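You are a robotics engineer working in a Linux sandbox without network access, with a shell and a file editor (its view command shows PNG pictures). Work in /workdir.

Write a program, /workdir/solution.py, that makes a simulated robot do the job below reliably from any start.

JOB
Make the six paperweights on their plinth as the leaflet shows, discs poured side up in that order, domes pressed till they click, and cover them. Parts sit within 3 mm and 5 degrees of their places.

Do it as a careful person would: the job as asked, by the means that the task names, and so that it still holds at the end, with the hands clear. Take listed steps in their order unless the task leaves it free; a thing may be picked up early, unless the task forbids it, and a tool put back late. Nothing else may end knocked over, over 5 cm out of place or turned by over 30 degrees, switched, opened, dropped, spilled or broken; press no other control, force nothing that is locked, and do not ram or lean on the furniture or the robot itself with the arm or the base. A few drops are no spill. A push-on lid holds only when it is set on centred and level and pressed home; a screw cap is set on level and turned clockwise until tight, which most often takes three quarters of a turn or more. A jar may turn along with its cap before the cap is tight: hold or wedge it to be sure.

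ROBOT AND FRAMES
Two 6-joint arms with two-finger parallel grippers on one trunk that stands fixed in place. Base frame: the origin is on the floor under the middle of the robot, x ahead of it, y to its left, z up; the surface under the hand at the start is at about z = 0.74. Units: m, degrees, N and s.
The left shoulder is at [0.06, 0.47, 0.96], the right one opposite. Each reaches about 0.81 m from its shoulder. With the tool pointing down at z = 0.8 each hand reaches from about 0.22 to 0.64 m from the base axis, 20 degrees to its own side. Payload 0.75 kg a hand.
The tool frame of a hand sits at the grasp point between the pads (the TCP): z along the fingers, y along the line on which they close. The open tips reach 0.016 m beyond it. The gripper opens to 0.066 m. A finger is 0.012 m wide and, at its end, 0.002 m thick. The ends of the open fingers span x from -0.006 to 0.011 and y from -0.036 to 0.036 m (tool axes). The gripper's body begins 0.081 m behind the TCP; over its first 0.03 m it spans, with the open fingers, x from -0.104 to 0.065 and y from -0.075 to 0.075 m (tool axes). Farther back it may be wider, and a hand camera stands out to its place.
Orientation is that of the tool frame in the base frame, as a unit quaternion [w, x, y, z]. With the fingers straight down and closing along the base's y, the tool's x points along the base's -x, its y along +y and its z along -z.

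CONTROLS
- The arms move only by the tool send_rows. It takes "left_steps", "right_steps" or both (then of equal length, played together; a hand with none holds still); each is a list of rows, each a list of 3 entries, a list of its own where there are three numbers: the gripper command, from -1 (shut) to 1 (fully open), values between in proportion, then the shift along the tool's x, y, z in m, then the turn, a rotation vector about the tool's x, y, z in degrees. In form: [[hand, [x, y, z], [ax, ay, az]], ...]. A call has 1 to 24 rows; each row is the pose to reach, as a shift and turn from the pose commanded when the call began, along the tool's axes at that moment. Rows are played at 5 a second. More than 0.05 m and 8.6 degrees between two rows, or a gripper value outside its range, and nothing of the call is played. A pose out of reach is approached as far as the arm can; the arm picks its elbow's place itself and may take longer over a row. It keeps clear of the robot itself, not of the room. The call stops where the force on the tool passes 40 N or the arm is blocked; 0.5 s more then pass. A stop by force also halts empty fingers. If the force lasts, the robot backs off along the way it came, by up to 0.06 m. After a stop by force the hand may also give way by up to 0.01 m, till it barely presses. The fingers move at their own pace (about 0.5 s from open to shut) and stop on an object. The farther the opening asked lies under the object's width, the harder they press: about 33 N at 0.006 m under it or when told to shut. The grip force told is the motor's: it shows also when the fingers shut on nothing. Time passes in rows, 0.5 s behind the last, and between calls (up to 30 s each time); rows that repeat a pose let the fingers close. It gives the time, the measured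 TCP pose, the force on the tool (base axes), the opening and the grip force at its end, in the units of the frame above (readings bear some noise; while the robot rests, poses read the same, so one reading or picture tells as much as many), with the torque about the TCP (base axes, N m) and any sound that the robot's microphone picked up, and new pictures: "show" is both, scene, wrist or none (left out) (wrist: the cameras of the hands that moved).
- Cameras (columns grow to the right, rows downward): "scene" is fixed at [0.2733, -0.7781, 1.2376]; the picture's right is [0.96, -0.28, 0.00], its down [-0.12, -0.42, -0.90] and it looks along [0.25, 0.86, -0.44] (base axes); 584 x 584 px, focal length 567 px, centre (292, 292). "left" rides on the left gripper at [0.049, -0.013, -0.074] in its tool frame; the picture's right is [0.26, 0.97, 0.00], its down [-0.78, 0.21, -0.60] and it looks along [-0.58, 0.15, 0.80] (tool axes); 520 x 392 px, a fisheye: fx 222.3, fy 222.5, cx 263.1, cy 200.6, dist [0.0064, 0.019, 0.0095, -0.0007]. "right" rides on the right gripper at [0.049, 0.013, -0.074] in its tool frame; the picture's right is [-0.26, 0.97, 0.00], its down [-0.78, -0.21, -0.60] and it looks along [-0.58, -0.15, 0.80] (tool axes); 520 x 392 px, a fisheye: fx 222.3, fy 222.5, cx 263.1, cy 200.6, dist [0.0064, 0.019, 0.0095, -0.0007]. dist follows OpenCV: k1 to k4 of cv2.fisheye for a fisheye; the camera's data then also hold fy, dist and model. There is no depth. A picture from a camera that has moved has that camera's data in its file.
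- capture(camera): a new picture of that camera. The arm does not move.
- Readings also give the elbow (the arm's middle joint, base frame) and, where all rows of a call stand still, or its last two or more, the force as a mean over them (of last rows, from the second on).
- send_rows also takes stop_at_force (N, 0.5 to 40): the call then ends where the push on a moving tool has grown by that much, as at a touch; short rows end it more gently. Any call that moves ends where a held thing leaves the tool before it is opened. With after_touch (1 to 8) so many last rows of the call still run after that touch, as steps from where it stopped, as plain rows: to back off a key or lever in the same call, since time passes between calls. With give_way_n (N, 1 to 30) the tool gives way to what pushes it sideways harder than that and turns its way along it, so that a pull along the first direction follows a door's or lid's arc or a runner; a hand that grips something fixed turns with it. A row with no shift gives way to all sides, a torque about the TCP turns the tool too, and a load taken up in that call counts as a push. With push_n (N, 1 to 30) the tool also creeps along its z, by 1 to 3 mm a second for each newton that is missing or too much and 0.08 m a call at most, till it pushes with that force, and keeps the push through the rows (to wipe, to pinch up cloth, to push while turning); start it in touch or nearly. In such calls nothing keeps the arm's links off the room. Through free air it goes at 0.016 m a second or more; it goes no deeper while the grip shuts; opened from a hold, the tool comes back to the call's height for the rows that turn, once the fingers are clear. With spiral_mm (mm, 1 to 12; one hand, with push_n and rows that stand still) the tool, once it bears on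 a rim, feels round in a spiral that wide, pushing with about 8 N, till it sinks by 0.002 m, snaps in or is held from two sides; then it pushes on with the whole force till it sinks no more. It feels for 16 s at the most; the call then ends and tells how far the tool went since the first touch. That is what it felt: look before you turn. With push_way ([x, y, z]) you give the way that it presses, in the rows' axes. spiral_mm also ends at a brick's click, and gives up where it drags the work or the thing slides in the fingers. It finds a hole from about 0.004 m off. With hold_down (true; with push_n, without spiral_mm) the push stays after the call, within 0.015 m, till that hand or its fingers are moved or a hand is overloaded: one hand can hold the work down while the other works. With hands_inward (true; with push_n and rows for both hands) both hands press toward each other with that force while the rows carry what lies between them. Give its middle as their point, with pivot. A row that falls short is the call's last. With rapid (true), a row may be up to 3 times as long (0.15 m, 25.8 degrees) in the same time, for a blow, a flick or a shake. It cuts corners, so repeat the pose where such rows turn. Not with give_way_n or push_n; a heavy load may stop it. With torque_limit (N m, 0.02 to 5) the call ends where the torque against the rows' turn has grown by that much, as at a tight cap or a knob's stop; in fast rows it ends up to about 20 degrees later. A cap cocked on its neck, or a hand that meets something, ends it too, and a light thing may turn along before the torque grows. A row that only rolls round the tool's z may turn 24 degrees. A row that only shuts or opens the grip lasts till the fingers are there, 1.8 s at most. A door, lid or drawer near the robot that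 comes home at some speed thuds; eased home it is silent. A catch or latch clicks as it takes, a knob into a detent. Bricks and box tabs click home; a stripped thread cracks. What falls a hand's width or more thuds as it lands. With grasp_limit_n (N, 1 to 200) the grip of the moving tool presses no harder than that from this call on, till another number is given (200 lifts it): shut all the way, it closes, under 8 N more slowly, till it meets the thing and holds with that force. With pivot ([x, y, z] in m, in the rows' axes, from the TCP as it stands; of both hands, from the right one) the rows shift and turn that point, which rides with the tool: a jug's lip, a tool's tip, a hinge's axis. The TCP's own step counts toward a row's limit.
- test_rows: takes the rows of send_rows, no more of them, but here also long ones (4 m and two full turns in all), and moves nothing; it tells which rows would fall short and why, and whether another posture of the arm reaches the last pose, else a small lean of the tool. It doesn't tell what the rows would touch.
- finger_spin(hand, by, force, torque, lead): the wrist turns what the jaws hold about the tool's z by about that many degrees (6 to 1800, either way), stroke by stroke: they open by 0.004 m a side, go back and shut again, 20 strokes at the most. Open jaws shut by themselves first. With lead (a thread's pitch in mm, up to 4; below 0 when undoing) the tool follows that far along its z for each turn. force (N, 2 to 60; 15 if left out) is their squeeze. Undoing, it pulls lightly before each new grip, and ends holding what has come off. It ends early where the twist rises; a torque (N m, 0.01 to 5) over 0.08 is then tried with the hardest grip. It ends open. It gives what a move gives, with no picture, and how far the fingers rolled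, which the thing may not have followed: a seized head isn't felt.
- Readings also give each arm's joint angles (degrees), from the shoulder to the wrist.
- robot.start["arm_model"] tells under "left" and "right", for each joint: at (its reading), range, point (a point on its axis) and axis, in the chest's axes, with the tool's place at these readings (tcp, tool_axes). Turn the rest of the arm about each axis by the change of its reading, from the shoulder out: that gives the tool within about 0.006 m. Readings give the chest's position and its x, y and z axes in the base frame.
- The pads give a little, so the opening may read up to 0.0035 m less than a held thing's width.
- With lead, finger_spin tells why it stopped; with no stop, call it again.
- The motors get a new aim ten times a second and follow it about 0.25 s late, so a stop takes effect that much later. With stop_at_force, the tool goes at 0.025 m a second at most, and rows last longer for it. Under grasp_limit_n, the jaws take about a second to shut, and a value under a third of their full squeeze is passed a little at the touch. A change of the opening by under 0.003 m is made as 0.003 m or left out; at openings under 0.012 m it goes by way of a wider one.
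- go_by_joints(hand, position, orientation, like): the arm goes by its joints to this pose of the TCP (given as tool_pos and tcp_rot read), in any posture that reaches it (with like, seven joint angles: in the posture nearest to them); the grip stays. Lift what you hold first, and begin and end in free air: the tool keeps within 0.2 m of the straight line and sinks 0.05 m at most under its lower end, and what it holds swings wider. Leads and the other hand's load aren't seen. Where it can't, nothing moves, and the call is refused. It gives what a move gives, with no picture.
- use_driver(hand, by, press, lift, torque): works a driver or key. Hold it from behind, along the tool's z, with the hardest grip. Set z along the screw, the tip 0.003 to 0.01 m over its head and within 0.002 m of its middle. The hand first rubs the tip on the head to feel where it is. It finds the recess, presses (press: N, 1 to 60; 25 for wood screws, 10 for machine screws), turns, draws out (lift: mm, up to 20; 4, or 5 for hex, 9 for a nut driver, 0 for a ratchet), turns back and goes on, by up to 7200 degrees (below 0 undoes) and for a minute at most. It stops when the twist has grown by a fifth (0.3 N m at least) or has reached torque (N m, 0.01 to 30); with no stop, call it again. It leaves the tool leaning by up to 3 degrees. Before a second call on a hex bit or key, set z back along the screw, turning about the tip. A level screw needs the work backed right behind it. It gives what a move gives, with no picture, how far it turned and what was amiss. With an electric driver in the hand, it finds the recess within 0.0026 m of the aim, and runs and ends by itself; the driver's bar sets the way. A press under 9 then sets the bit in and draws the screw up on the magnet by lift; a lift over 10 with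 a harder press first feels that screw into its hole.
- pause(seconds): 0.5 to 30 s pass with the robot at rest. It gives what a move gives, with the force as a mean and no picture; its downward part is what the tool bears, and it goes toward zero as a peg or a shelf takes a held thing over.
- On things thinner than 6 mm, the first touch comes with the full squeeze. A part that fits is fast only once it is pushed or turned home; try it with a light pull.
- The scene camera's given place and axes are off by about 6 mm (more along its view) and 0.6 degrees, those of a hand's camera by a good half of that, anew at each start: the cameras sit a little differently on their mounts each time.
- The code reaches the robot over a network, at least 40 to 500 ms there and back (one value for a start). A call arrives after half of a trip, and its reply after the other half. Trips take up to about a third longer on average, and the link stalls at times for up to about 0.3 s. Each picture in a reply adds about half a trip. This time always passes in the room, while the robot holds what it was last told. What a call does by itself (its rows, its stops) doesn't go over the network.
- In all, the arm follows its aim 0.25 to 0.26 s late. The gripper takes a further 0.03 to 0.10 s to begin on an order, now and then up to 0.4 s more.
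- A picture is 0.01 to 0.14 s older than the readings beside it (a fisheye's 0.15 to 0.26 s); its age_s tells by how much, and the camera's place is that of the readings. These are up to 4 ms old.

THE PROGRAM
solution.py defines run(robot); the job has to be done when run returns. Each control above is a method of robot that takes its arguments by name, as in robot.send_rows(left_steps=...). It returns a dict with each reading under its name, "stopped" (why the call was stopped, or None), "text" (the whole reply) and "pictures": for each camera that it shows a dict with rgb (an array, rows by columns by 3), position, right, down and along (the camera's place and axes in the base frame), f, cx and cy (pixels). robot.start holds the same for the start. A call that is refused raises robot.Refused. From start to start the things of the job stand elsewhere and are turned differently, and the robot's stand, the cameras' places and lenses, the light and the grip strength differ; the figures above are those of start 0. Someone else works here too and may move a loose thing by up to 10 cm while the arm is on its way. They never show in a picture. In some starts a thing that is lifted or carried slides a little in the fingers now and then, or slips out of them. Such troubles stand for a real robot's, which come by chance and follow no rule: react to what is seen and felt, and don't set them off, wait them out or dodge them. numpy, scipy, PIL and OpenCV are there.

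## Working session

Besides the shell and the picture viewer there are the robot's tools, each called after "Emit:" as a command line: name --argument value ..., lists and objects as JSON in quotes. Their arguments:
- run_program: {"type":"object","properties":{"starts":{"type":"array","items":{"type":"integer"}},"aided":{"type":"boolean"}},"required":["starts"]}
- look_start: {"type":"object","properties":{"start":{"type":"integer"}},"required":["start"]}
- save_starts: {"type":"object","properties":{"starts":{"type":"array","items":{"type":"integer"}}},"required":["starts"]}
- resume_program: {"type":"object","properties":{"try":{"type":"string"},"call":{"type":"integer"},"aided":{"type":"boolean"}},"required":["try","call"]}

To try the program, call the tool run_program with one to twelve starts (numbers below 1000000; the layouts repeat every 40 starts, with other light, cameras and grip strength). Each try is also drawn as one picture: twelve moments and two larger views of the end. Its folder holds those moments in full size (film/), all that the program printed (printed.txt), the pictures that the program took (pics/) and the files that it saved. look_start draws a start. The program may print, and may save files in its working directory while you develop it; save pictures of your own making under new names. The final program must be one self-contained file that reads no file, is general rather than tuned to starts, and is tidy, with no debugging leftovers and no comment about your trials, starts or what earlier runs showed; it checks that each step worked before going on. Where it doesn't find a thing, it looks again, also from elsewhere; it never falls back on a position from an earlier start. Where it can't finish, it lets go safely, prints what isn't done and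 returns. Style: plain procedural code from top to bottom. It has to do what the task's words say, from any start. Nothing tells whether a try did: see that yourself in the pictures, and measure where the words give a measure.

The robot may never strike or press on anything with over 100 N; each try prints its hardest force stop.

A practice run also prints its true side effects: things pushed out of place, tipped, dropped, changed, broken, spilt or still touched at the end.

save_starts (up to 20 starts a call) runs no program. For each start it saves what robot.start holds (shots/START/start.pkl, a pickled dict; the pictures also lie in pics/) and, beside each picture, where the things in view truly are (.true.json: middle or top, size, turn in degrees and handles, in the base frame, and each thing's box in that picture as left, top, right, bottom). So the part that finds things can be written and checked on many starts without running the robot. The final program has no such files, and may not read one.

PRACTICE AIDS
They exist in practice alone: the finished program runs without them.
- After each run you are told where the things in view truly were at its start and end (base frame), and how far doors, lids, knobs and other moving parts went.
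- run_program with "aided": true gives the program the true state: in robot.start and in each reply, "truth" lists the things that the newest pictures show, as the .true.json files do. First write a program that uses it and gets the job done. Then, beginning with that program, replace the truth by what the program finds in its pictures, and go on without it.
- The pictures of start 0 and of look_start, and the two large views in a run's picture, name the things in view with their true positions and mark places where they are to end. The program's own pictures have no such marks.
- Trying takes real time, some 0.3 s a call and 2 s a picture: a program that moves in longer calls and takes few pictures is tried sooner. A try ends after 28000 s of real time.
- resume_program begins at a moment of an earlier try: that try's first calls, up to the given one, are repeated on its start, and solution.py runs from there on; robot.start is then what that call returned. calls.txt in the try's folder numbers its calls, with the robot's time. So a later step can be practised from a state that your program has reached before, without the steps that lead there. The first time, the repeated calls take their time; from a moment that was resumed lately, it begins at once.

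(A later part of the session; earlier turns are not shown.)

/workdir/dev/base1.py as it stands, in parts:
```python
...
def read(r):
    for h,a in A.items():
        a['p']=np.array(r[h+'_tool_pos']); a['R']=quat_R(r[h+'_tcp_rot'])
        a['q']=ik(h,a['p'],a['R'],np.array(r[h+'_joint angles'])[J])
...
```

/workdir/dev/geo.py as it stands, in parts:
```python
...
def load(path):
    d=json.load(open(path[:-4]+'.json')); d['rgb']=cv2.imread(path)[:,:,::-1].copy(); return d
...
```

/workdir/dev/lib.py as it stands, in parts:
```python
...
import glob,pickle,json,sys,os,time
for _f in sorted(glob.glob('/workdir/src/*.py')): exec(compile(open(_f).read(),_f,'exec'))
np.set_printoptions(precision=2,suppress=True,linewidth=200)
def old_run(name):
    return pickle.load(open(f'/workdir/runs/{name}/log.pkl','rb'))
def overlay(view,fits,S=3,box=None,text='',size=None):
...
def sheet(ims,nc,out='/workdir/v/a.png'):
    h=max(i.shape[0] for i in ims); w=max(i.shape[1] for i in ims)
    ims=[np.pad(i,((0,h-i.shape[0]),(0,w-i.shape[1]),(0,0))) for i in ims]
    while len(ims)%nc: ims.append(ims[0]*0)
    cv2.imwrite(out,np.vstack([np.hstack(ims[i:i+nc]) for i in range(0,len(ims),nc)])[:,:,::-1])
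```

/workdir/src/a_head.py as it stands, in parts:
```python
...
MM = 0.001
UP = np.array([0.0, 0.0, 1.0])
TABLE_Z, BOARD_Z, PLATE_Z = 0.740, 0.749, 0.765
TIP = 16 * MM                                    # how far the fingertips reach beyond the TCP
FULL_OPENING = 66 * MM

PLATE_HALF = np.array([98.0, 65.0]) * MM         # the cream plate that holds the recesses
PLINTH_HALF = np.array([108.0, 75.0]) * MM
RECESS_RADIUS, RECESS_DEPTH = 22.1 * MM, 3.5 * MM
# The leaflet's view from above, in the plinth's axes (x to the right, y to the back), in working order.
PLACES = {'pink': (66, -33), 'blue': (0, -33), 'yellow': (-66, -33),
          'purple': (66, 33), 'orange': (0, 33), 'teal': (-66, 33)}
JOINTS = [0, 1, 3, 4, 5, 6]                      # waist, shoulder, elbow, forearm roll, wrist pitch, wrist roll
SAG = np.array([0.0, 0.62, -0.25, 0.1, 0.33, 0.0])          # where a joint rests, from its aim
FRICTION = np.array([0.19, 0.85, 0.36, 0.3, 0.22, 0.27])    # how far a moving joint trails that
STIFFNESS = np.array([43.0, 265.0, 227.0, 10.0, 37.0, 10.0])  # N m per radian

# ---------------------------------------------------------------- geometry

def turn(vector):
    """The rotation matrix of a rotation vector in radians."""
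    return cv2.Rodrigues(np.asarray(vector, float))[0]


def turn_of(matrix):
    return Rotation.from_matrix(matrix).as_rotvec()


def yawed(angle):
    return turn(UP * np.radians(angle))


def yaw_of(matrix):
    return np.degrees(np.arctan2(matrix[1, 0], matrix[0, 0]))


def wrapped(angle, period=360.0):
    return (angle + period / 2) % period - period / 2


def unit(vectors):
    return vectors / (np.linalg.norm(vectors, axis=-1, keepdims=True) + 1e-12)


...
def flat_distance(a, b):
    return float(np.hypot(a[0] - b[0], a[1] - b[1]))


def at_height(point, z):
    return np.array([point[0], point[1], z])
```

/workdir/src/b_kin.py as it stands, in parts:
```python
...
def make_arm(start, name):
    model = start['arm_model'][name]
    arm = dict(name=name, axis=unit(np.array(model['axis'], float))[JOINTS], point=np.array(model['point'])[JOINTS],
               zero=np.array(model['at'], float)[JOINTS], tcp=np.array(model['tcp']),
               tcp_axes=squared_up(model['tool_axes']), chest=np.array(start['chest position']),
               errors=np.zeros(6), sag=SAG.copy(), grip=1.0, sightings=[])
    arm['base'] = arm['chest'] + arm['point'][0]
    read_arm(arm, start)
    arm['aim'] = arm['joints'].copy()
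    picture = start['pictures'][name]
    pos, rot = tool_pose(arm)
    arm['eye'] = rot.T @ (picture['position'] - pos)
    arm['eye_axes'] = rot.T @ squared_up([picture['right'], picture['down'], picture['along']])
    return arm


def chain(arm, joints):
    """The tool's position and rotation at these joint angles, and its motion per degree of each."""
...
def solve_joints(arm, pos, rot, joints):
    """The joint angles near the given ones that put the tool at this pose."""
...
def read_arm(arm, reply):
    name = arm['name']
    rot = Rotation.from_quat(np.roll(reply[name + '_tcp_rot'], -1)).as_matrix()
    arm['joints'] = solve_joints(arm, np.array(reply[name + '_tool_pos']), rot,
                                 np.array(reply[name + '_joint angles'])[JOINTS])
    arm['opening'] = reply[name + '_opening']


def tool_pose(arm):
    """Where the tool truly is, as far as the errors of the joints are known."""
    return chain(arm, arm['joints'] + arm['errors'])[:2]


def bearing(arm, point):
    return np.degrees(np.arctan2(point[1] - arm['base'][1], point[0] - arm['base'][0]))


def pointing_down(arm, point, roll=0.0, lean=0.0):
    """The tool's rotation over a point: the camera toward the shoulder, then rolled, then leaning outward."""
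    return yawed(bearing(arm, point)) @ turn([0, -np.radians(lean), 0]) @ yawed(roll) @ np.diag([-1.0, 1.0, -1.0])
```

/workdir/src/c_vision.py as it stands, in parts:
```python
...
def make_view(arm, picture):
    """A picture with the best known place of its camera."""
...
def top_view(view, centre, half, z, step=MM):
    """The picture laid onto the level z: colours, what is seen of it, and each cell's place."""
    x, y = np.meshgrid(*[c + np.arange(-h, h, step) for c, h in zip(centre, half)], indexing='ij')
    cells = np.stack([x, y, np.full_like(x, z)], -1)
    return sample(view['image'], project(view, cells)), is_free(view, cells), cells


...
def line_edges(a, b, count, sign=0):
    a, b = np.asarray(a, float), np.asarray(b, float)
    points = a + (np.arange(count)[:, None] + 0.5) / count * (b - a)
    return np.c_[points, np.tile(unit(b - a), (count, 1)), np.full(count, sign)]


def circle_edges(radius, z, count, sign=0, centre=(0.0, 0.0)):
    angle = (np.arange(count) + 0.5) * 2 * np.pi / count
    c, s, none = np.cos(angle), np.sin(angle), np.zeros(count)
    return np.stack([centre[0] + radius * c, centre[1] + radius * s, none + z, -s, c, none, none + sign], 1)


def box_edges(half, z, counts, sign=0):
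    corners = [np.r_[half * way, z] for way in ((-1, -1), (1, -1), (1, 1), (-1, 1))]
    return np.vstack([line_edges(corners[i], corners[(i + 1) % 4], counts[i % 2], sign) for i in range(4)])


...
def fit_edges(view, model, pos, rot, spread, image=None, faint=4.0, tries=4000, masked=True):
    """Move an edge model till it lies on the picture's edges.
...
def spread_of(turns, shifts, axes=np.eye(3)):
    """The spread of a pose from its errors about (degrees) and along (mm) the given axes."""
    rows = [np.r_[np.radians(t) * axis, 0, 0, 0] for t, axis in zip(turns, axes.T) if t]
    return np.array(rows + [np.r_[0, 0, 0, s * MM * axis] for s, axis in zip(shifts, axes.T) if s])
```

View /workdir/v/a.png

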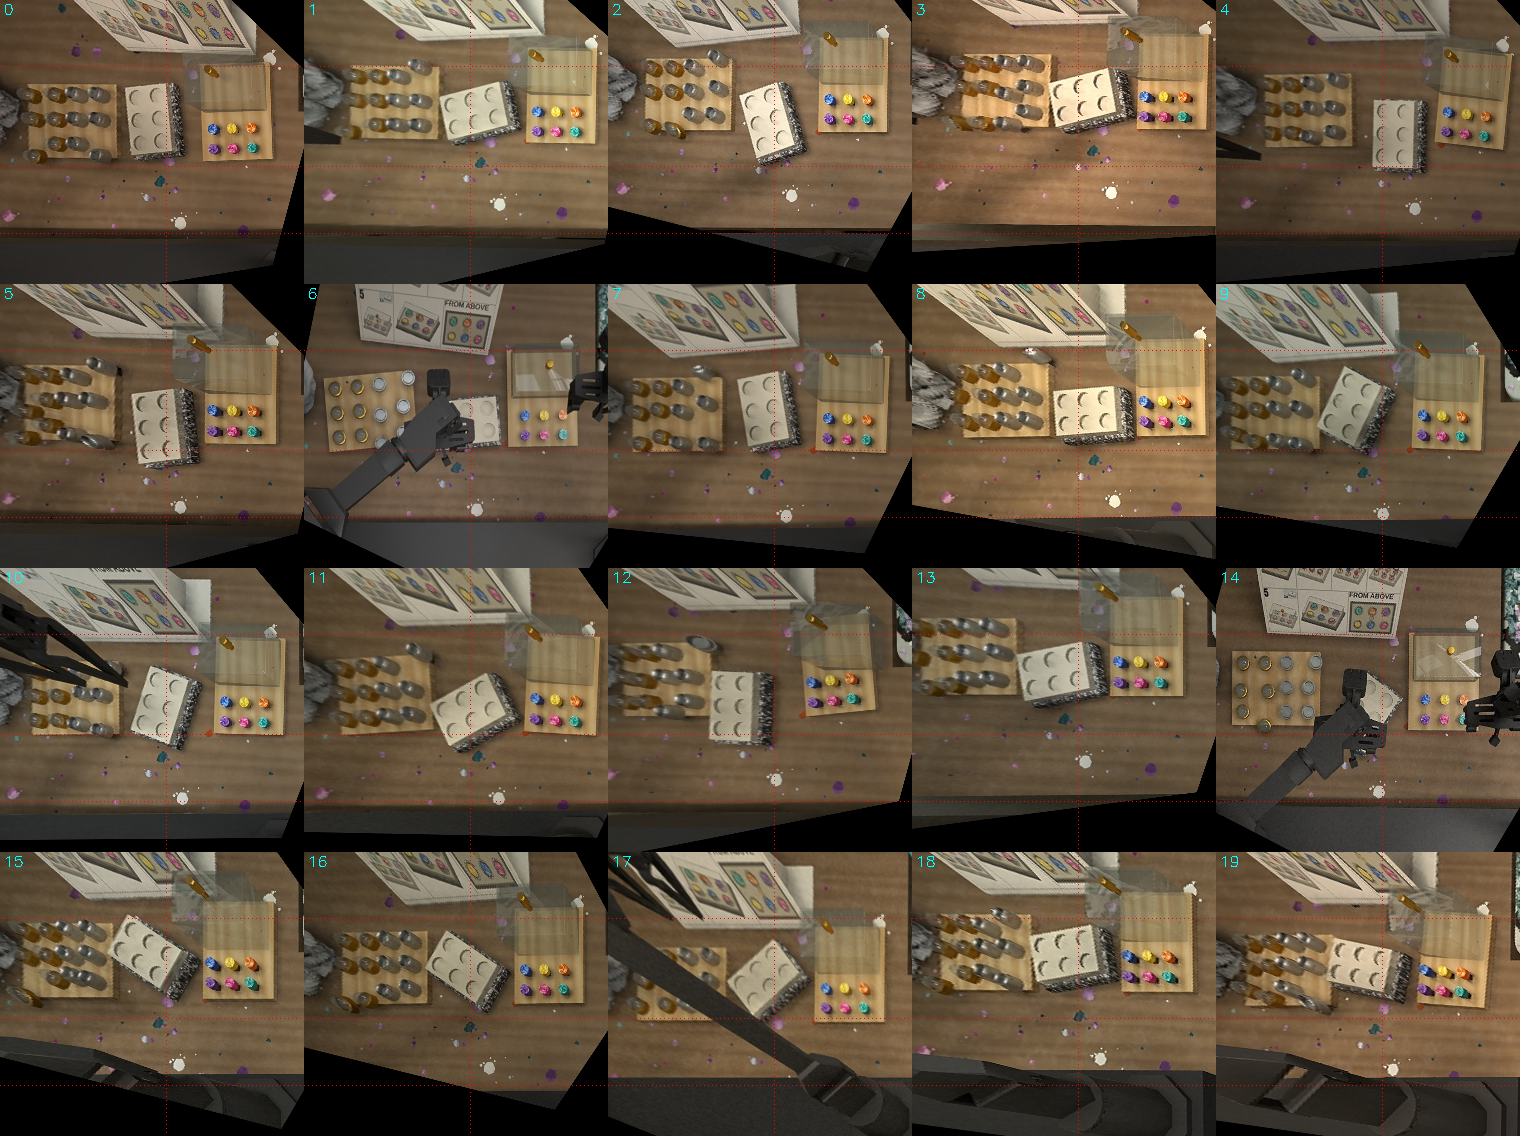

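```bash
cd /workdir; python3 - <<'E'
s=open('src/a_head.py').read()
s=s.replace("""FULL_OPENING = 66 * MM
""","""FULL_OPENING = 66 * MM
PAD_X = 3 * MM                                   # the middle of the fingertips along the tool's x
# A finger in the tool's axes (mm), y counted from its pad: four corners about the tip, then the knuckle.
FINGER_OUTLINE = np.array([[-12.1, 2.4, -14], [-1.2, -0.6, 16], [8.9, -0.2, 16], [13.8, 16.2, -14],
                           [26, 25, -25], [32, 60, -35], [-10, 90, -75], [-40, 6, -70]])
""")
open('src/a_head.py','w').write(s)
E
cat > src/d_plinth.py <<'E'

# ---------------------------------------------------------------- the plinth

def slot_centre(colour):
    return np.r_[PLACES[colour], 0] * MM


def plinth_model(view, filled=(), hidden_by=()):
    """The plate's edge and the rims of the empty recesses, less what the given cylinders hide."""
    rims = [circle_edges(RECESS_RADIUS, 0, 24, -1, slot_centre(c)) for c in PLACES if c not in filled]
    edges = np.vstack([box_edges(PLATE_HALF, 0, (44, 30), 1)] + rims)

    def model(pos, rot):
        points = edges[:, :3] @ rot.T + pos
        clear = np.ones(len(points), bool)
        for foot, radius, height in hidden_by:
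            clear &= ~crosses_cylinder(points - foot, view['pos'] - foot, radius, 0, height)
        return edges[clear]
    return model


def crosses_cylinder(points, eye, radius, low, high):
    """Whether the lines from the points to the eye pass through an upright cylinder about the origin."""
    way = eye - points
    rise = np.maximum(way[:, 2], 1e-6)
    first, last = np.maximum((low - points[:, 2]) / rise, 0), np.minimum((high - points[:, 2]) / rise, 1)
    nearest = -(points[:, :2] * way[:, :2]).sum(1) / ((way[:, :2] ** 2).sum(1) + 1e-12)
    closest = points[:, :2] + np.clip(nearest, first, last)[:, None] * way[:, :2]
    return (last > first) & (np.linalg.norm(closest, axis=1) < radius)


def sight_axes(view, point):
    """Axes whose z runs from the camera to a point."""
    along = unit(point - view['pos'])
    across = unit(np.cross(view['rot'][:, 1], along))
    return np.stack([across, np.cross(along, across), along], 1)


def search_plinth(view, centre, half):
    """Look all over an area for a bright plate with a darker border; gives the best fit, or None."""
    step = 3 * MM
    colours, seen, cells = top_view(view, centre, half, PLATE_Z, step)
    pale, seen = colours.min(2) * seen, seen.astype(np.float32)
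    grid = np.stack(np.meshgrid(*[np.arange(-48, 49) * step] * 2, indexing='ij'), -1)
    guesses = []
    for yaw in range(0, 180, 5):
        beyond = (np.abs(grid @ yawed(yaw)[:2, :2]) - PLATE_HALF).max(2)
        means = []
        for zone in ((beyond < -4 * MM) & (beyond > -25 * MM), (beyond > 3 * MM) & (beyond < 14 * MM)):
            kernel = zone.astype(np.float32) / zone.sum()
            share = cv2.filter2D(seen, -1, kernel, borderType=cv2.BORDER_CONSTANT)
            means.append(cv2.filter2D(pale, -1, kernel, borderType=cv2.BORDER_CONSTANT) / (share + 1e-3))
        score = (means[0] - means[1]) * np.minimum(share, 0.7)
        spot = np.unravel_index(score.argmax(), score.shape)
        guesses.append((score[spot], yaw, cells[spot]))
    tried, fits = [], []
    for _, yaw, pos in sorted(guesses, key=lambda guess: -guess[0]):
        if len(tried) < 4 and all(flat_distance(pos, p) > 0.02 or abs(wrapped(yaw - y, 180)) > 12 for p, y in tried):
            tried.append((pos, yaw))
            spread = np.vstack([spread_of([4, 4, 4], [0, 0, 0]), spread_of([0, 0, 0], [5, 5, 16], sight_axes(view, pos))])
            fits.append(fit_edges(view, plinth_model(view), pos, yawed(yaw), spread, faint=6.0, tries=20000))
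    best = max(fits, key=lambda fit: fit['quality'] * np.sqrt(fit['count']))
    return best if best['quality'] > 0.4 and best['count'] > 120 else None


# ---------------------------------------------------------------- calibration

def calibrate_eye(arm, views):
    """Find where the camera sits on the hand, from the outline of the open fingers."""
    corners = FINGER_OUTLINE[:4] * MM + [0, views[0]['opening'] / 2, 0]
    edges = np.vstack([line_edges(corners[i] * [1, side, 1], corners[i + 1] * [1, side, 1], count, side)
                       for side in (-1, 1) for i, count in enumerate((14, 8, 14))])
    view = views[0]
    fit = fit_edges(view, lambda pos, rot: edges, view['tool_pos'], view['tool_rot'],
                    spread_of([0.15, 0.15, 0.15], [3.5, 3.5, 3.5]), np.max([v['image'] for v in views], 0),
                    faint=10.0, tries=30000, masked=False)
    note('eye', arm['name'], fit['quality'], view['tool_rot'].T @ (fit['pos'] - view['tool_pos']) / MM)  #DBG
    if fit['quality'] > 0.45:
        arm['eye'] = view['tool_rot'].T @ (view['pos'] - fit['pos'])
    return fit['quality'] > 0.45


def record_sighting(arm, view, fit, stand):
    """Keep where the plate's corners lay for the camera; stand tells apart the plinth's places."""
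    corners = np.array([[x * PLATE_HALF[0], y * PLATE_HALF[1], 0] for x in (-1, 1) for y in (-1, 1)]) * 0.7
    arm['sightings'].append(dict(joints=view['joints'], stand=stand, corners=corners,
                                 seen=(corners @ fit['rot'].T + fit['pos'] - view['pos']) @ view['rot'],
                                 pose=np.r_[fit['pos'][:2] / MM, yaw_of(fit['rot'])]))


def calibrate_joints(arm):
    """Find the joints' errors that make all sightings agree on a level plate; gives its latest pose."""
    stands = {s['stand']: s['pose'] for s in arm['sightings']}

    def misses(x):
        poses = dict(zip(stands, x[5:].reshape(-1, 3)))
        out = [x[:5] / 3.0]
        for s in arm['sightings']:
            pos, rot, _ = chain(arm, s['joints'] + np.r_[0, x[:5]])
            plate = s['corners'] @ yawed(poses[s['stand']][2]).T + np.r_[poses[s['stand']][:2] * MM, PLATE_Z]
            out.append(((s['seen'] @ arm['eye_axes'].T + arm['eye']) @ rot.T + pos - plate).ravel() / (2 * MM))
        return np.concatenate(out)
    answer = least_squares(misses, np.r_[arm['errors'][1:], np.ravel(list(stands.values()))], loss='soft_l1')
    x = answer.x
    note('joints', arm['name'], x[:5], x[5:], 'rms', np.sqrt((answer.fun[5:].reshape(-1, 12) ** 2).mean(1)) * 2)  #DBG
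    arm['errors'] = np.r_[0, x[:5]]
    return np.r_[x[-3:-1] * MM, PLATE_Z], yawed(x[-1])

E
cat >> dev/lib.py <<'E'
def note(*a): print(*a)
E
cat > dev/t1.py <<'E'
exec(open('/workdir/dev/lib.py').read())
ims=[]
for run in ('004_start5','004_start6'):
    st,log=old_run(run); pl=[t for t in st['truth'] if 'plinth' in t['name']][0]; print(pl['centre'],pl['yaw'])
    for h in ('left','right'):
        a=make_arm(st,h); L=[r for r in log if r['tag']=='view' and r['hand']==h]; V=[]
        for r in L: read_arm(a,r); V.append(make_view(a,r['pictures'][h]))
        calibrate_eye(a,V[:3]); Q=[]
        for i,r in enumerate(L):
            read_arm(a,r); v=make_view(a,r['pictures'][h]); t=time.time()
            f=search_plinth(v,(0.48,0.02),(0.3,0.3)); t=time.time()-t
            Q.append(f and (round(f['quality'],2),f['count']))
            if f:
                if abs(wrapped(yaw_of(f['rot'])-pl['yaw']))>90: f['rot']=f['rot']@yawed(180)
                record_sighting(a,v,f,0)
            if i in (0,5,11) and run[-1]=='5':
                v['image']=v['image']*(0.6+0.4*v['free'][...,None])+(1-v['free'][...,None])*[0,0,60]; ims.append(overlay(v,[f],1))
        print(Q,round(t,1)); calibrate_joints(a)
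        pickle.dump(a,open(f'/tmp/arm_{run}_{h}.pkl','wb'))
sheet(ims,3)
E
time python3 dev/t1.py
```

```text
[0.45, -0.015, 0.752] 7.0
eye left 0.8161670111960537 [-0.65 -3.04  4.07]
[(0.73, 160), (0.74, 212), (0.74, 184), (0.73, 231), (0.74, 260), (0.7, 236), (0.74, 222), (0.74, 266), (0.67, 223), (0.7, 180), (0.71, 194), (0.71, 242), (0.72, 195), (0.71, 244)] 0.8
joints left [ 0.08 -0.4  -2.67  1.43  0.57] [453.78  -8.39   7.85] rms [1.23 0.52 0.23 0.76 0.34 0.38 1.06 0.67 0.57 0.64 0.82 0.51 1.3  0.69]
eye right 0.6837509271119357 [ 0.22 -1.07  2.25]
[(0.68, 166), (0.68, 240), (0.64, 257), (0.65, 242), (0.7, 125), (0.62, 248), (0.66, 236), (0.67, 237), (0.7, 165), (0.71, 163), (0.66, 246), (0.68, 226), (0.66, 254), (0.67, 216)] 0.7
joints right [-0.19 -0.13  0.94 -0.58  0.94] [450.73 -12.14   7.08] rms [0.65 0.44 0.52 0.45 0.68 0.83 0.66 0.67 0.28 0.59 0.68 0.59 1.85 0.54]
[0.477, 0.003, 0.752] -85.0
eye left 0.7748894421768097 [ 0.53 -0.57 -0.79]
[(0.71, 214), (0.73, 232), (0.75, 217), (0.74, 229), (0.74, 265), (0.69, 215), (0.73, 236), (0.71, 241), (0.75, 256), (0.7, 205), (0.73, 240), (0.71, 265), (0.74, 223), (0.73, 247)] 0.9
joints left [-0.05 -0.3  -0.14  0.7   2.38] [476.     2.07 -84.69] rms [0.41 0.25 0.39 0.59 0.35 0.83 0.99 0.52 0.26 0.62 0.47 0.47 0.26 0.85]
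eye right 0.7809661117692467 [-4.25 -2.21  1.26]
[(0.72, 205), (0.7, 273), (0.74, 252), (0.69, 234), (0.7, 160), (0.68, 278), (0.67, 248), (0.69, 197), (0.71, 172), (0.73, 190), (0.71, 233), (0.72, 205), (0.74, 241), (0.75, 254)] 0.8
joints right [-0.46  0.2   3.96  0.3   0.28] [466.71  15.17 -83.89] rms [0.5  0.74 0.41 0.42 0.62 0.57 0.56 0.81 0.22 0.42 0.43 0.57 0.77 0.66]
real	0m53.371s
user	1m12.131s
sys	0m3.319s
```

View /workdir/v/a.png

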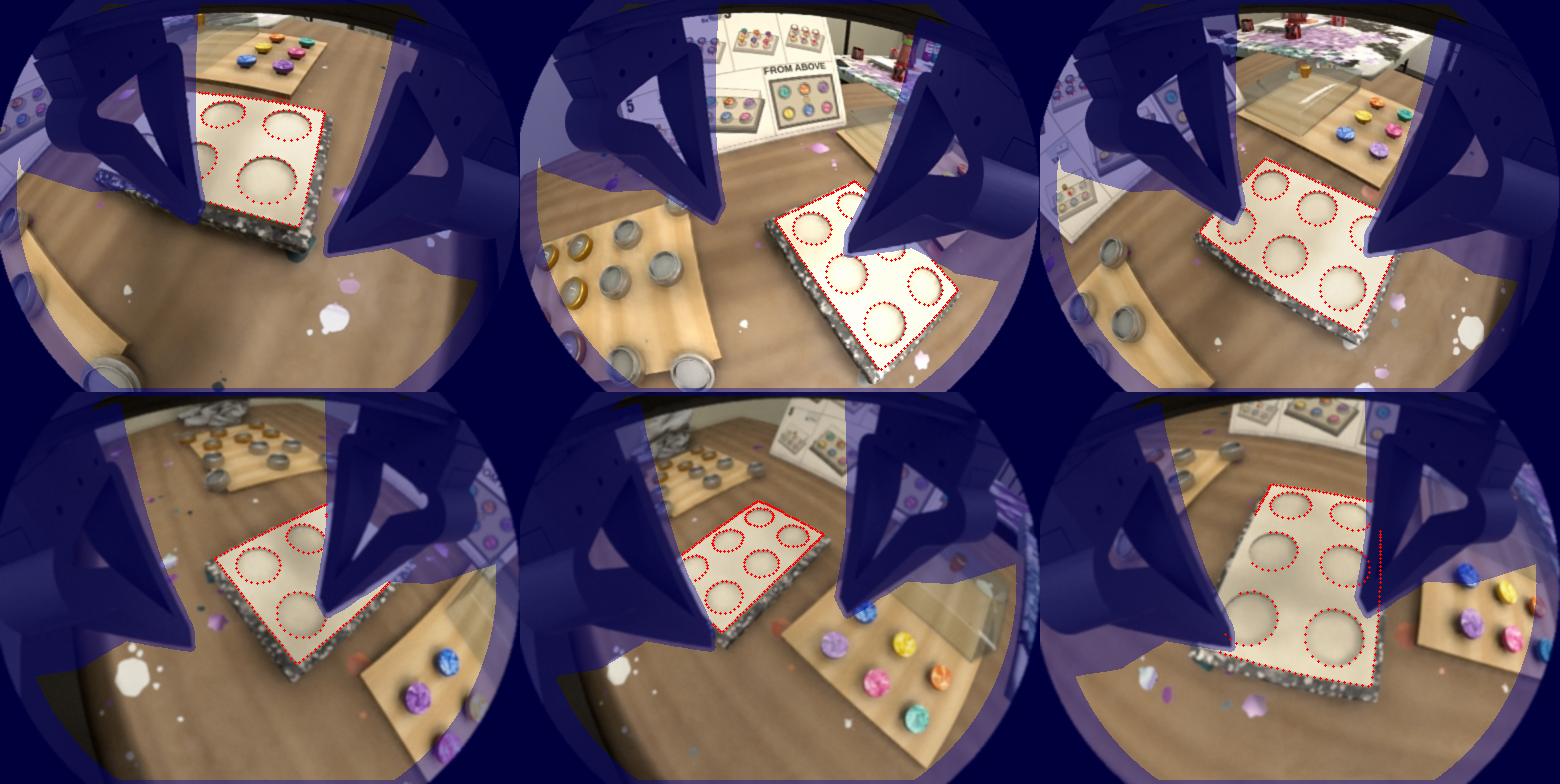

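```bash
cd /workdir
cat > src/f_motion.py <<'E'

# ---------------------------------------------------------------- moving

def play(robot, arm, aims, grip=None, look=False, **options):
    """Send joint aims to the arm as rows. Gives the last reply."""
    arm['grip'] = arm['grip'] if grip is None else float(np.clip(grip, -1, 1))
    aims = list(aims) + [aims[-1]] * look
    while aims:
        pos, rot, _ = chain(arm, arm['aim'])
        rows = []
        for aim in aims[:24]:
            to, axes, _ = chain(arm, aim)
            rows.append([arm['grip'], (rot.T @ (to - pos)).tolist(), np.degrees(turn_of(rot.T @ axes)).tolist()])
        last, aims = aims[len(rows) - 1], aims[24:]
        reply = robot.send_rows(**{arm['name'] + '_steps': rows}, show='wrist' if look and not aims else 'none', **options)
        read_arm(arm, reply)
        arm['aim'] = last
        trace(arm, reply)  #DBG
        if reply['stopped']:
            arm['aim'] = arm['joints'] - arm['sag']
            break
    return reply


def follow(robot, arm, path, grip=None, look=False, free=True, **options):
    """Lead the joints along a path of readings, each aimed ahead by what its friction holds back."""
    aim, anchor, way, run, aims = arm['aim'], arm['joints'], np.zeros(6), np.zeros(6), []
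    for joints in path:
        step = joints - anchor
        moving = np.abs(step) > 0.03
        run = np.where(moving & (np.sign(step) != way), 0, run) + np.abs(step) * moving
        way = np.where(moving, np.sign(step), way)
        anchor = np.where(moving, joints, anchor)
        aim = np.where(moving, joints - arm['sag'] + way * FRICTION, aim)
        aims.append(aim)
    reply = play(robot, arm, aims, grip, look, **options)
    miss = arm['joints'] - path[-1]
    if free and not reply['stopped']:
        arm['sag'] = arm['sag'] + 0.6 * np.clip(miss, -1.5, 1.5) * (run > [0.1, 0.4, 0.6, 0.6, 0.5, 0.6])
    note('   miss', miss, (chain(arm, arm['joints'])[0] - chain(arm, path[-1])[0]) @ yawed(bearing(arm, tool_pose(arm)[0])) / MM)  #DBG
    return reply


def path_through(arm, poses, stride):
    """Joint readings along straight lines through true tool poses, slowing toward the end."""
    pos, rot = tool_pose(arm)
    joints, path = arm['joints'] + arm['errors'], []
    for index, (to, axes) in enumerate(poses):
        twist = turn_of(axes @ rot.T)
        count = int(max(1, np.ceil(np.linalg.norm(to - pos) / stride), np.ceil(np.linalg.norm(twist) / 0.11)))
        shares = list(np.arange(1, count + 1) / count)
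        if index == len(poses) - 1:
            shares[-1:] = [1 - 0.45 / count, 1 - 0.15 / count, 1]
        for share in shares:
            joints = solve_joints(arm, pos + share * (to - pos), turn(share * twist) @ rot, joints)
            path.append(joints - arm['errors'])
        pos, rot = to, axes
    return path


def move(robot, arm, poses, grip=None, look=False, stride=0.03, free=True):
    return follow(robot, arm, path_through(arm, poses, stride), grip, look, free)


def travel(robot, arm, pos, rot, grip=None, look=False, height=0.86):
    """Go to a pose by way of a safe height. The wrist rolls the way that keeps it within its range."""
    now, axes = tool_pose(arm)
    z = max(height, min(now[2], pos[2]))
    first, last = at_height(now, max(z, now[2])), at_height(pos, max(z, pos[2]))
    (roll, lean), (new_roll, new_lean) = attitude(arm, now, axes), attitude(arm, pos, rot)
    count = int(max(1, np.ceil(flat_distance(now, pos) / 0.06), np.ceil(abs(new_roll - roll) / 40)))
    poses = [(first, axes)] if now[2] < z - 2 * MM else []
    for share in np.arange(1, count) / count:
        point = first + share * (last - first)
        between = roll + share * (new_roll - roll)
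        slant = max(lean + share * (new_lean - lean), least_lean(arm, point, between))
        poses.append((point, pointing_down(arm, point, between, slant)))
    poses.append((last, rot))
    return move(robot, arm, poses + [(pos, rot)] * bool(pos[2] < z - MM), grip, look)


def set_opening(robot, arm, opening, look=False, **options):
    return play(robot, arm, [arm['aim']] * 2, grip_for(opening), look, **options)


def grip_for(opening):
    return 2 * opening / FULL_OPENING - 1


def view_of(robot, arm, reply):
    """The picture that came with a reply, or else a new one."""
    picture = reply['pictures'].get(arm['name']) or robot.capture(camera=arm['name'])['pictures'][arm['name']]
    view = make_view(arm, picture)
    keep_view(arm, view, picture, reply)  #DBG
    return view


def look_at(robot, arm, point, distance, lean=0.0, roll=0.0, ahead=5.0):
    """Take a picture with a point in the clear part of it, below the fingers."""
    sight = np.array([-np.sin(np.radians(ahead)), 0, np.cos(np.radians(ahead))])
    for slant in np.arange(lean, 60, 4):
        rot = pointing_down(arm, point, roll, slant)
        pos = point - rot @ (arm['eye'] + distance * sight)
        if can_reach(arm, pos, rot):
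            break
    return view_of(robot, arm, travel(robot, arm, pos, rot, 1.0, look=True))


def park(robot, arm):
    pos = at_height(arm['base'] + [0.26, 0, 0], 0.98)
    travel(robot, arm, pos, pointing_down(arm, pos), height=0.93)

E
cat >> src/b_kin.py <<'E'

def attitude(arm, point, rot):
    """The roll and the lean for which pointing_down comes nearest to a rotation."""
    local = yawed(-bearing(arm, point)) @ rot @ np.diag([-1.0, 1.0, -1.0])
    return yaw_of(local), np.degrees(np.arcsin(-local[0, 2]))


def can_reach(arm, pos, rot):
    """Whether the wrist lies within the reach of the upper arm and forearm, with the shoulder short of its stop."""
    wrist = pos - WRIST * rot[:, 2] - arm['chest'] - arm['point'][1]
    span = np.linalg.norm(wrist)
    if span > 0.99 * (UPPER_ARM + FOREARM):
        return False
    bend = np.arccos((UPPER_ARM ** 2 + span ** 2 - FOREARM ** 2) / (2 * UPPER_ARM * span))
    return np.degrees(np.arccos(wrist[2] / span) - bend) - arm['errors'][1] < SHOULDER_STOP


def least_lean(arm, point, roll=0.0):
    return next((lean for lean in range(50) if can_reach(arm, point, pointing_down(arm, point, roll, lean))), 50)

E
python3 - <<'E'
exec(open('/workdir/dev/lib.py').read())
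st=pickle.load(open('/workdir/shots/0/start.pkl','rb')); a=make_arm(st,'left'); P=a['point']
print(np.linalg.norm(P[2]-P[1]),np.linalg.norm(P[4]-P[2]),np.linalg.norm(a['tcp']-P[4]))
for r in (0.4,0.5,0.55,0.58,0.59,0.6):
    p=np.array([0.06+r,0.47,0.77]); q=solve_joints(a,p,pointing_down(a,p),np.array([0,40,70,0,60,0.])); w=p+[0,0,.2]-a['chest']-P[1]; sp=np.linalg.norm(w)
    print(r,q,np.degrees(np.arccos(w[2]/sp)-np.arccos((.306**2+sp**2-.3**2)/(2*.306*sp))))
E
```

```text
0.3058590198114157 0.3000082332203568 0.19972826540076893
0.4 [  0.    29.33 108.57   0.    42.14  -0.05] 40.5306514349105
0.5 [ 0.   43.67 79.97  0.   56.42 -0.05] 54.85416042195465
0.55 [ 0.   53.24 60.78  0.   66.03 -0.05] 64.41425682874197
0.58 [ 0.   61.21 44.77  0.   74.07 -0.05] 72.36669044056597
0.59 [ 0.   64.85 37.43  0.   77.76 -0.05] 76.00074399396796
0.6 [ 0.   70.01 27.04  0.   82.99 -0.05] 81.11164490319386
```

```bash
cd /workdir; df -h . | tail -1; python3 - <<'E'
s=open('src/a_head.py').read()
s=s.replace("""SAG = np""","""UPPER_ARM, FOREARM, WRIST = 0.306, 0.300, 0.200
SHOULDER_STOP = 80.0                             # the upper arm's largest angle from the vertical
SAG = np""")
s=s.replace("""# ---------------------------------------------------------------- geometry
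""","""class Failed(Exception):
    \"\"\"A step that could not be done.\"\"\"


# ---------------------------------------------------------------- geometry
""")
open('src/a_head.py','w').write(s)
s=open('src/b_kin.py').read()
s=s.replace("errors=np.zeros(6), sag=SAG.copy(), grip=1.0, sightings=[])","errors=np.zeros(6), sag=SAG.copy(), load=np.zeros(6), grip=1.0, sightings=[])")
open('src/b_kin.py','w').write(s)
s=open('src/f_motion.py').read()
s=s.replace('''def follow(robot, arm, path, grip=None, look=False, free=True, **options):
    """Lead the joints along a path of readings, each aimed ahead by what its friction holds back."""
    aim, anchor, way, run, aims = arm['aim'], arm['joints'], np.zeros(6), np.zeros(6), []
    for joints in path:
''','''def follow(robot, arm, path, grip=None, look=False, push=None):
    """Lead the joints along a path of readings, each aimed ahead by what its friction holds back.

    With push, the tool is in touch with something and is to bear on it with that force (N, base axes).
    """
    load = np.zeros(6) if push is None else np.degrees(np.degrees(push @ chain(arm, path[-1])[2][:3]) / STIFFNESS)
    aim, anchor, way, run, aims = arm['aim'] - arm['load'], arm['joints'], np.zeros(6), np.zeros(6), []
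    for index, joints in enumerate(path):
''')
s=s.replace('''        aims.append(aim)
    reply = play(robot, arm, aims, grip, look, **options)
    miss = arm['joints'] - path[-1]
    if free and not reply['stopped']:''','''        aims.append(aim + arm['load'] + (load - arm['load']) * min(1, (index + 1) / min(3, len(path))))
    arm['load'] = load
    reply = play(robot, arm, aims, grip, look)
    miss = arm['joints'] - path[-1]
    if push is None and not reply['stopped']:''')
s=s.replace("            arm['aim'] = arm['joints'] - arm['sag']\n","            arm['aim'], arm['load'] = arm['joints'] - arm['sag'], np.zeros(6)\n")
s=s.replace("stride=0.03, free=True):\n    return follow(robot, arm, path_through(arm, poses, stride), grip, look, free)","stride=0.03, push=None):\n    return follow(robot, arm, path_through(arm, poses, stride), grip, look, push)")
open('src/f_motion.py','w').write(s)
E
cat > src/g_plinth_steps.py <<'E'

# ---------------------------------------------------------------- step 1: the plinth

def facing(rot, yaw):
    """Of the two turns in which the plinth looks the same, the one nearer to a yaw."""
    return rot if abs(wrapped(yaw_of(rot) - yaw)) <= 90 else rot @ yawed(180)


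def find_plinth(robot, arm, job):
    """Look for the plinth, first where it was last seen, then all over the table's middle."""
    spots = [job['plinth'][0]] if 'plinth' in job else []
    spots += [np.array([x, y, PLATE_Z]) for x, y in ((0.52, 0.02), (0.42, 0.0), (0.56, 0.1), (0.56, -0.1), (0.34, 0.0))]
    for spot in spots:
        view = look_at(robot, arm, spot, 0.31, lean=12.0)
        if 'first_view' in arm and calibrate_eye(arm, [view, arm['first_view']]):
            del arm['first_view']
            view = view_of(robot, arm, view['reply'])
        fit = search_plinth(view, (0.46, 0.02), (0.3, 0.3))
        if fit:
            fit['rot'] = facing(fit['rot'], yaw_of(job['plinth'][1]) if 'plinth' in job else -90.0)
            job['stand'] += 1
            record_sighting(arm, view, fit, job['stand'])
            job['plinth'] = calibrate_joints(arm)
            return
    raise Failed('the plinth was not found')


def sight_plinth(robot, arm, job, viewpoints):
    """Look at the plinth from several sides, to learn its place and the errors of the arm's joints."""
    for distance, lean, roll in viewpoints:
        pos, rot = job['plinth']
        view = look_at(robot, arm, pos, distance, lean, roll, ahead=12.0)
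        spread = np.vstack([spread_of([2, 2, 2], [0, 0, 0]), spread_of([0, 0, 0], [5, 5, 5])])
        fit = fit_edges(view, plinth_model(view), pos, rot, spread, faint=6.0, tries=30000)
        note('sight', fit['quality'], fit['count'], (fit['pos'] - pos) / MM)  #DBG
        if fit['quality'] > 0.45 and fit['count'] > 120 and flat_distance(fit['pos'], pos) < 0.02:
            record_sighting(arm, view, fit, job['stand'])
            job['plinth'] = calibrate_joints(arm)
        else:
            find_plinth(robot, arm, job)


def choose_pinch(arm, pos, rot):
    """The tool pose that pinches the plate between two recesses: nearly upright, and in line with the pull."""
    bridges = [((x, 0), 0) for x in (-66, 0, 66)] + [((x, y), 90) for x in (-33, 33) for y in (-33, 33)]
    options = []
    for centre, yaw in bridges:
        tip = pos + rot @ np.r_[centre, 0] * MM - UP * RECESS_DEPTH
        roll = wrapped(yaw_of(rot) + yaw - bearing(arm, tip), 180)
        for lean in range(0, 41, 2):
            axes = yawed(bearing(arm, tip) + roll) @ turn([0, -np.radians(lean), 0]) @ np.diag([-1.0, 1.0, -1.0])
            tcp = tip - axes @ [PAD_X + 0.15 * MM * lean, 0, TIP]
            if can_reach(arm, tcp + 0.006 * unit(at_height(tcp - arm['base'], 0)), axes):
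                options.append((lean + 0.05 * abs(roll) + 0.2 * abs(tip[1] - pos[1]) / MM, tcp, axes))
                break
    if not options:
        raise Failed('the plinth is out of reach')
    return min(options, key=lambda option: option[0])[1:]


def drag_plinth(robot, arm, job, goal):
    """Pinch the plinth and slide it toward a goal: straight back from between the boards, then sideways."""
    pos, rot = job['plinth']
    tcp, axes = choose_pinch(arm, pos, rot)
    view = view_of(robot, arm, travel(robot, arm, tcp + UP * 0.03, axes, 1.0, look=True))
    fit = fit_edges(view, plinth_model(view), pos, rot, spread_of([1, 1, 1], [3, 3, 2]), faint=6.0, tries=20000)
    note('pinch', fit['quality'], fit['count'], (fit['pos'] - pos) / MM, attitude(arm, tcp, axes))  #DBG
    if fit['quality'] < 0.4:
        return
    tcp = fit['pos'] + fit['rot'] @ rot.T @ (tcp - pos)
    move(robot, arm, [(tcp + UP * 0.012, axes)], grip_for(0.046))
    move(robot, arm, [(tcp, axes)], stride=0.006, push=-2 * UP)
    set_opening(robot, arm, 0.0)
    start = tool_pose(arm)[0]
    lean = np.degrees(np.arccos(-axes[2, 2]))
    length = min(pos[0] - goal[0], 0.1) if lean > 9 else pos[0] - goal[0]
    sideways = (goal[1] - pos[1]) * (lean <= 9)
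    count, pull = int(np.ceil(max(abs(length), abs(sideways)) / 0.025)), 5.0
    for step in range(1, count + 2):
        if not 0.016 < arm['opening'] < 0.028:
            break
        share = min(1.0, step / count)
        to = start + [-length * share, sideways * np.clip(1 - (1 - share) * abs(length) / 0.06, 0, 1), 0]
        way = unit(at_height(to - tool_pose(arm)[0], 0))
        if step > count and flat_distance(to, tool_pose(arm)[0]) < 0.01:
            break
        move(robot, arm, [(to, axes)], stride=0.012, push=pull * way - 2 * UP)
        pull = float(np.clip(pull + 0.15 * (to - tool_pose(arm)[0]) @ way / MM, 0, 14))
        note('drag', (tool_pose(arm)[0] - start) / MM, pull, arm['opening'])  #DBG
    follow(robot, arm, [arm['joints']] * 3, push=0 * UP)
    set_opening(robot, arm, 0.04)
    now, axes = tool_pose(arm)
    job['plinth'] = (pos + at_height(now - start, 0), rot)
    move(robot, arm, [(now + UP * 0.04, axes)])


def bring_plinth(robot, arms, job):
    """Draw the plinth to the middle of the table's near side and calibrate both arms on it."""
    park(robot, arms['right'])
    arm = arms['left']
    find_plinth(robot, arm, job)
    if job['plinth'][0][1] < -0.015:
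        park(robot, arm)
        arm = arms['right']
        find_plinth(robot, arm, job)
    sight_plinth(robot, arm, job, [(0.21, 0, 40), (0.21, 0, -40)])
    side = float(np.clip(job['plinth'][0][1], -0.005, 0.015))
    for _ in range(6):
        pos, rot = job['plinth']
        goal = np.array([max(0.31, 0.205 + np.abs(rot[0, :2]) @ PLINTH_HALF), side])
        if flat_distance(pos, goal) < 0.018:
            break
        drag_plinth(robot, arm, job, goal)
        find_plinth(robot, arm, job)
    else:
        raise Failed('the plinth could not be drawn within reach')
    job['plinth'] = (pos, facing(rot, -90.0))
    job['stand'] += 1
    around = [(0.19, 0, 55), (0.15, 0, 0), (0.19, 0, -55)]
    sight_plinth(robot, arm, job, around)
    for other in (arms['right'], arms['left']):
        if other is not arm:
            arm['plinth'] = job['plinth']
            park(robot, arm)
            find_plinth(robot, other, job)
            sight_plinth(robot, other, job, around)
            other['plinth'] = job['plinth']
            park(robot, other)
            break

E
cat > dev/dbg.py <<'E'

import pickle, os, time
np.set_printoptions(precision=2, suppress=True, linewidth=220)
DBG = dict(log=open('log.txt', 'w'), views=open('views.pkl', 'wb'), n=0, call=0, truth=[], tag='')
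def fmt(x):
    if isinstance(x, (float, np.floating)): return '%.3g' % x if abs(x) < 1 else '%.1f' % x
    if isinstance(x, (tuple, list)): return '(' + ' '.join(fmt(y) for y in x) + ')'
    if isinstance(x, np.ndarray) and x.ndim == 1: return '[' + ' '.join('%.2f' % y if abs(y) < 10 else '%.1f' % y for y in x) + ']'
    return str(x)
def note(*a): print('c%d v%d' % (DBG['call'], DBG['n'] - 1), *[fmt(x) for x in a], file=DBG['log'], flush=True)
def trace(arm, reply):
    DBG['call'] += 1
    DBG['truth'] = reply.get('truth', DBG['truth'])
    extra = [l for l in reply['text'].split('\n') if not l.startswith(('left', 'right', 'chest', 'clock')) and l.strip() and 'picture' not in l and len(l) < 300]
    if reply['stopped'] or extra: note('REPLY', reply['stopped'], extra, reply[arm['name'] + '_contact_force'])
def keep_view(arm, view, picture, reply):
    if DBG.get('last') is picture: DBG['n'] -= 1
    DBG['last'] = picture
    light = {k: v for k, v in arm.items() if k not in ('first_view', 'sightings')}
    pic = dict(picture, rgb=cv2.imencode('.png', picture['rgb'])[1])
    pickle.dump(dict(n=DBG['n'], call=DBG['call'], arm=light, picture=pic, truth=reply.get('truth'), clock=reply.get('clock')), DBG['views']); DBG['views'].flush()
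    DBG['n'] += 1
def keep(tag, **things):
    pickle.dump(dict(tag=tag, n=DBG['n'] - 1, **things), DBG['views']); DBG['views'].flush()
E
cat > dev/build.py <<'E'
# build.py [final | extra files...]: src/*.py -> solution.py
import sys,glob,re
src=''.join(open(f).read() for f in sorted(glob.glob('/workdir/src/*.py')))
if sys.argv[1:]==['final']:
    src=''.join(l for l in src.splitlines(True) if '#DBG' not in l)
else:
    src+=open('/workdir/dev/dbg.py').read()+''.join(open(f).read() for f in sys.argv[1:])
src=re.sub(r'\n{4,}','\n\n\n',src).rstrip()+'\n'
compile(src,'solution.py','exec'); open('/workdir/solution.py','w').write(src); print(src.count('\n'),'lines')
E
cat >> dev/lib.py <<'E'
def keep(*a,**k): pass
def load_run(name):
    d=glob.glob(f'/workdir/runs/{name}*')[0]; V={}; K=[]
    with open(d+'/views.pkl','rb') as f:
        while True:
            try: e=pickle.load(f)
            except Exception: break
            if 'tag' in e: K.append(e)
            else: V[e['n']]=e
    return V,K
def get_view(e):
    v=make_view(e['arm'],dict(e['picture'],rgb=cv2.imdecode(e['picture']['rgb'],1))); v['truth']=e['truth']; v['arm']=e['arm']; return v
E
python3 - <<'E'
s=open('/workdir/src/f_motion.py').read()
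s=s.replace("    view = make_view(arm, picture)\n","    view = dict(make_view(arm, picture), reply=reply)\n")
open('/workdir/src/f_motion.py','w').write(s)
E
cat > dev/exp10.py <<'E'
def run(robot):
    arms={n:make_arm(robot.start,n) for n in ('left','right')}
    for n,a in arms.items(): a['first_view']=make_view(a,robot.start['pictures'][n])
    job=dict(stand=0)
    bring_plinth(robot,arms,job)
    for n,pts in (('left',[(0.55,0.24),(0.55,0.40)]),('right',[(0.52,-0.24),(0.66,-0.24)])):
        for p in pts:
            look_at(robot,arms[n],np.r_[p,0.755],0.27,lean=8); keep('survey')
        park(robot,arms[n])
    keep('state',arms=arms,job=job)
E
python3 dev/build.py dev/exp10.py
```

```text
/dev/vda        252G  1.6G   80G   2% /
699 lines
```

Emit:
run_program --starts '[3,2]' --aided true

```text
start 3: the program ran to its end; ended at 168 s after 62 calls; force stops 0; side effects: none; picture: runs/011_start3/film.png
truly, at the start (base frame, m): slate plinth middle [0.592, -0.038, 0.752], turned -76.0 degrees; metal setting middle [0.517, 0.219, 0.758], turned 16.0 degrees; teal poured disc middle [0.54, -0.357, 0.759], turned -90.0 degrees; metal setting middle [0.553, 0.152, 0.758], turned -90.0 degrees; orange poured disc middle [0.598, -0.357, 0.759], turned -90.0 degrees; metal setting middle [0.604, 0.218, 0.758], turned 24.0 degrees; purple poured disc middle [0.54, -0.233, 0.759], turned -90.0 degrees; metal setting middle [0.625, 0.152, 0.758], turned -90.0 degrees; yellow poured disc middle [0.598, -0.295, 0.759], turned -90.0 degrees; metal setting middle [0.697, 0.224, 0.758], turned -90.0 degrees; blue poured disc middle [0.598, -0.233, 0.759], turned -90.0 degrees; metal setting middle [0.697, 0.152, 0.758], turned -90.0 degrees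; pink poured disc middle [0.54, -0.295, 0.759], turned -90.0 degrees; clear cover middle [0.723, -0.295, 0.784], turned -90.0 degrees; glass dome middle [0.52, 0.394, 0.758], turned -5.0 degrees; glass dome middle [0.519, 0.306, 0.76], turned -139.0 degrees
truly, at the end (base frame, m): slate plinth middle [0.294, -0.004, 0.752], turned -93.0 degrees; metal setting middle [0.517, 0.219, 0.758], turned 16.0 degrees; teal poured disc middle [0.54, -0.357, 0.759], turned -90.0 degrees; metal setting middle [0.553, 0.152, 0.758], turned -90.0 degrees; orange poured disc middle [0.598, -0.357, 0.759], turned -90.0 degrees; metal setting middle [0.604, 0.218, 0.758], turned 24.0 degrees; purple poured disc middle [0.54, -0.233, 0.759], turned -90.0 degrees; metal setting middle [0.625, 0.152, 0.758], turned -90.0 degrees; yellow poured disc middle [0.598, -0.295, 0.759], turned -90.0 degrees; metal setting middle [0.697, 0.224, 0.758], turned -90.0 degrees; blue poured disc middle [0.598, -0.233, 0.759], turned -90.0 degrees; metal setting middle [0.697, 0.152, 0.758], turned -90.0 degrees; pink poured disc middle [0.54, -0.295, 0.759], turned -90.0 degrees; clear cover middle [0.723, -0.295, 0.784], turned -90.0 degrees; glass dome middle [0.52, 0.394, 0.758], turned -5.0 degrees; glass dome middle [0.519, 0.306, 0.76], turned -139.0 degrees

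start 2: the program crashed; ended at 35 s after 10 calls; force stops 0; side effects: none; picture: runs/011_start2/film.png
truly, at the start (base frame, m): slate plinth middle [0.533, 0.018, 0.752], turned -162.0 degrees; metal setting middle [0.553, 0.274, 0.758], turned -90.0 degrees; teal poured disc middle [0.54, -0.307, 0.759], turned -90.0 degrees; metal setting middle [0.553, 0.202, 0.758], turned -90.0 degrees; orange poured disc middle [0.598, -0.307, 0.759], turned -90.0 degrees; metal setting middle [0.625, 0.274, 0.758], turned -90.0 degrees; purple poured disc middle [0.54, -0.183, 0.759], turned -90.0 degrees; metal setting middle [0.634, 0.192, 0.758], turned 149.0 degrees; yellow poured disc middle [0.598, -0.245, 0.759], turned -90.0 degrees; metal setting middle [0.697, 0.274, 0.758], turned -90.0 degrees; blue poured disc middle [0.598, -0.183, 0.759], turned -90.0 degrees; metal setting middle [0.725, 0.194, 0.758], turned 44.0 degrees; pink poured disc middle [0.54, -0.245, 0.759], turned -90.0 degrees; clear cover middle [0.723, -0.245, 0.784], turned -90.0 degrees; glass dome middle [0.521, 0.418, 0.76], turned -135.0 degrees; glass dome middle [0.508, 0.343, 0.758], turned 126.0 degrees
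truly, at the end (base frame, m): slate plinth middle [0.533, 0.018, 0.752], turned -162.0 degrees; metal setting middle [0.553, 0.274, 0.758], turned -90.0 degrees; teal poured disc middle [0.54, -0.307, 0.759], turned -90.0 degrees; metal setting middle [0.553, 0.202, 0.758], turned -90.0 degrees; orange poured disc middle [0.598, -0.307, 0.759], turned -90.0 degrees; metal setting middle [0.625, 0.274, 0.758], turned -90.0 degrees; purple poured disc middle [0.54, -0.183, 0.759], turned -90.0 degrees; metal setting middle [0.634, 0.192, 0.758], turned 149.0 degrees; yellow poured disc middle [0.598, -0.245, 0.759], turned -90.0 degrees; metal setting middle [0.697, 0.274, 0.758], turned -90.0 degrees; blue poured disc middle [0.598, -0.183, 0.759], turned -90.0 degrees; metal setting middle [0.725, 0.194, 0.758], turned 44.0 degrees; pink poured disc middle [0.54, -0.245, 0.759], turned -90.0 degrees; clear cover middle [0.723, -0.245, 0.784], turned -90.0 degrees; glass dome middle [0.521, 0.418, 0.76], turned -135.0 degrees; glass dome middle [0.508, 0.343, 0.758], turned 126.0 degrees
Traceback (most recent call last):
  File "solution.py", line 694, in run
    bring_plinth(robot,arms,job)
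    ~~~~~~~~~~~~^^^^^^^^^^^^^^^^
  File "solution.py", line 641, in bring_plinth
    sight_plinth(robot, arm, job, [(0.21, 0, 40), (0.21, 0, -40)])
    ~~~~~~~~~~~~^^^^^^^^^^^^^^^^^^^^^^^^^^^^^^^^^^^^^^^^^^^^^^^^^^
  File "solution.py", line 575, in sight_plinth
    find_plinth(robot, arm, job)
    ~~~~~~~~~~~^^^^^^^^^^^^^^^^^
  File "solution.py", line 560, in find_plinth
    raise Failed('the plinth was not found')
<run_path>.Failed: the plinth was not found
```

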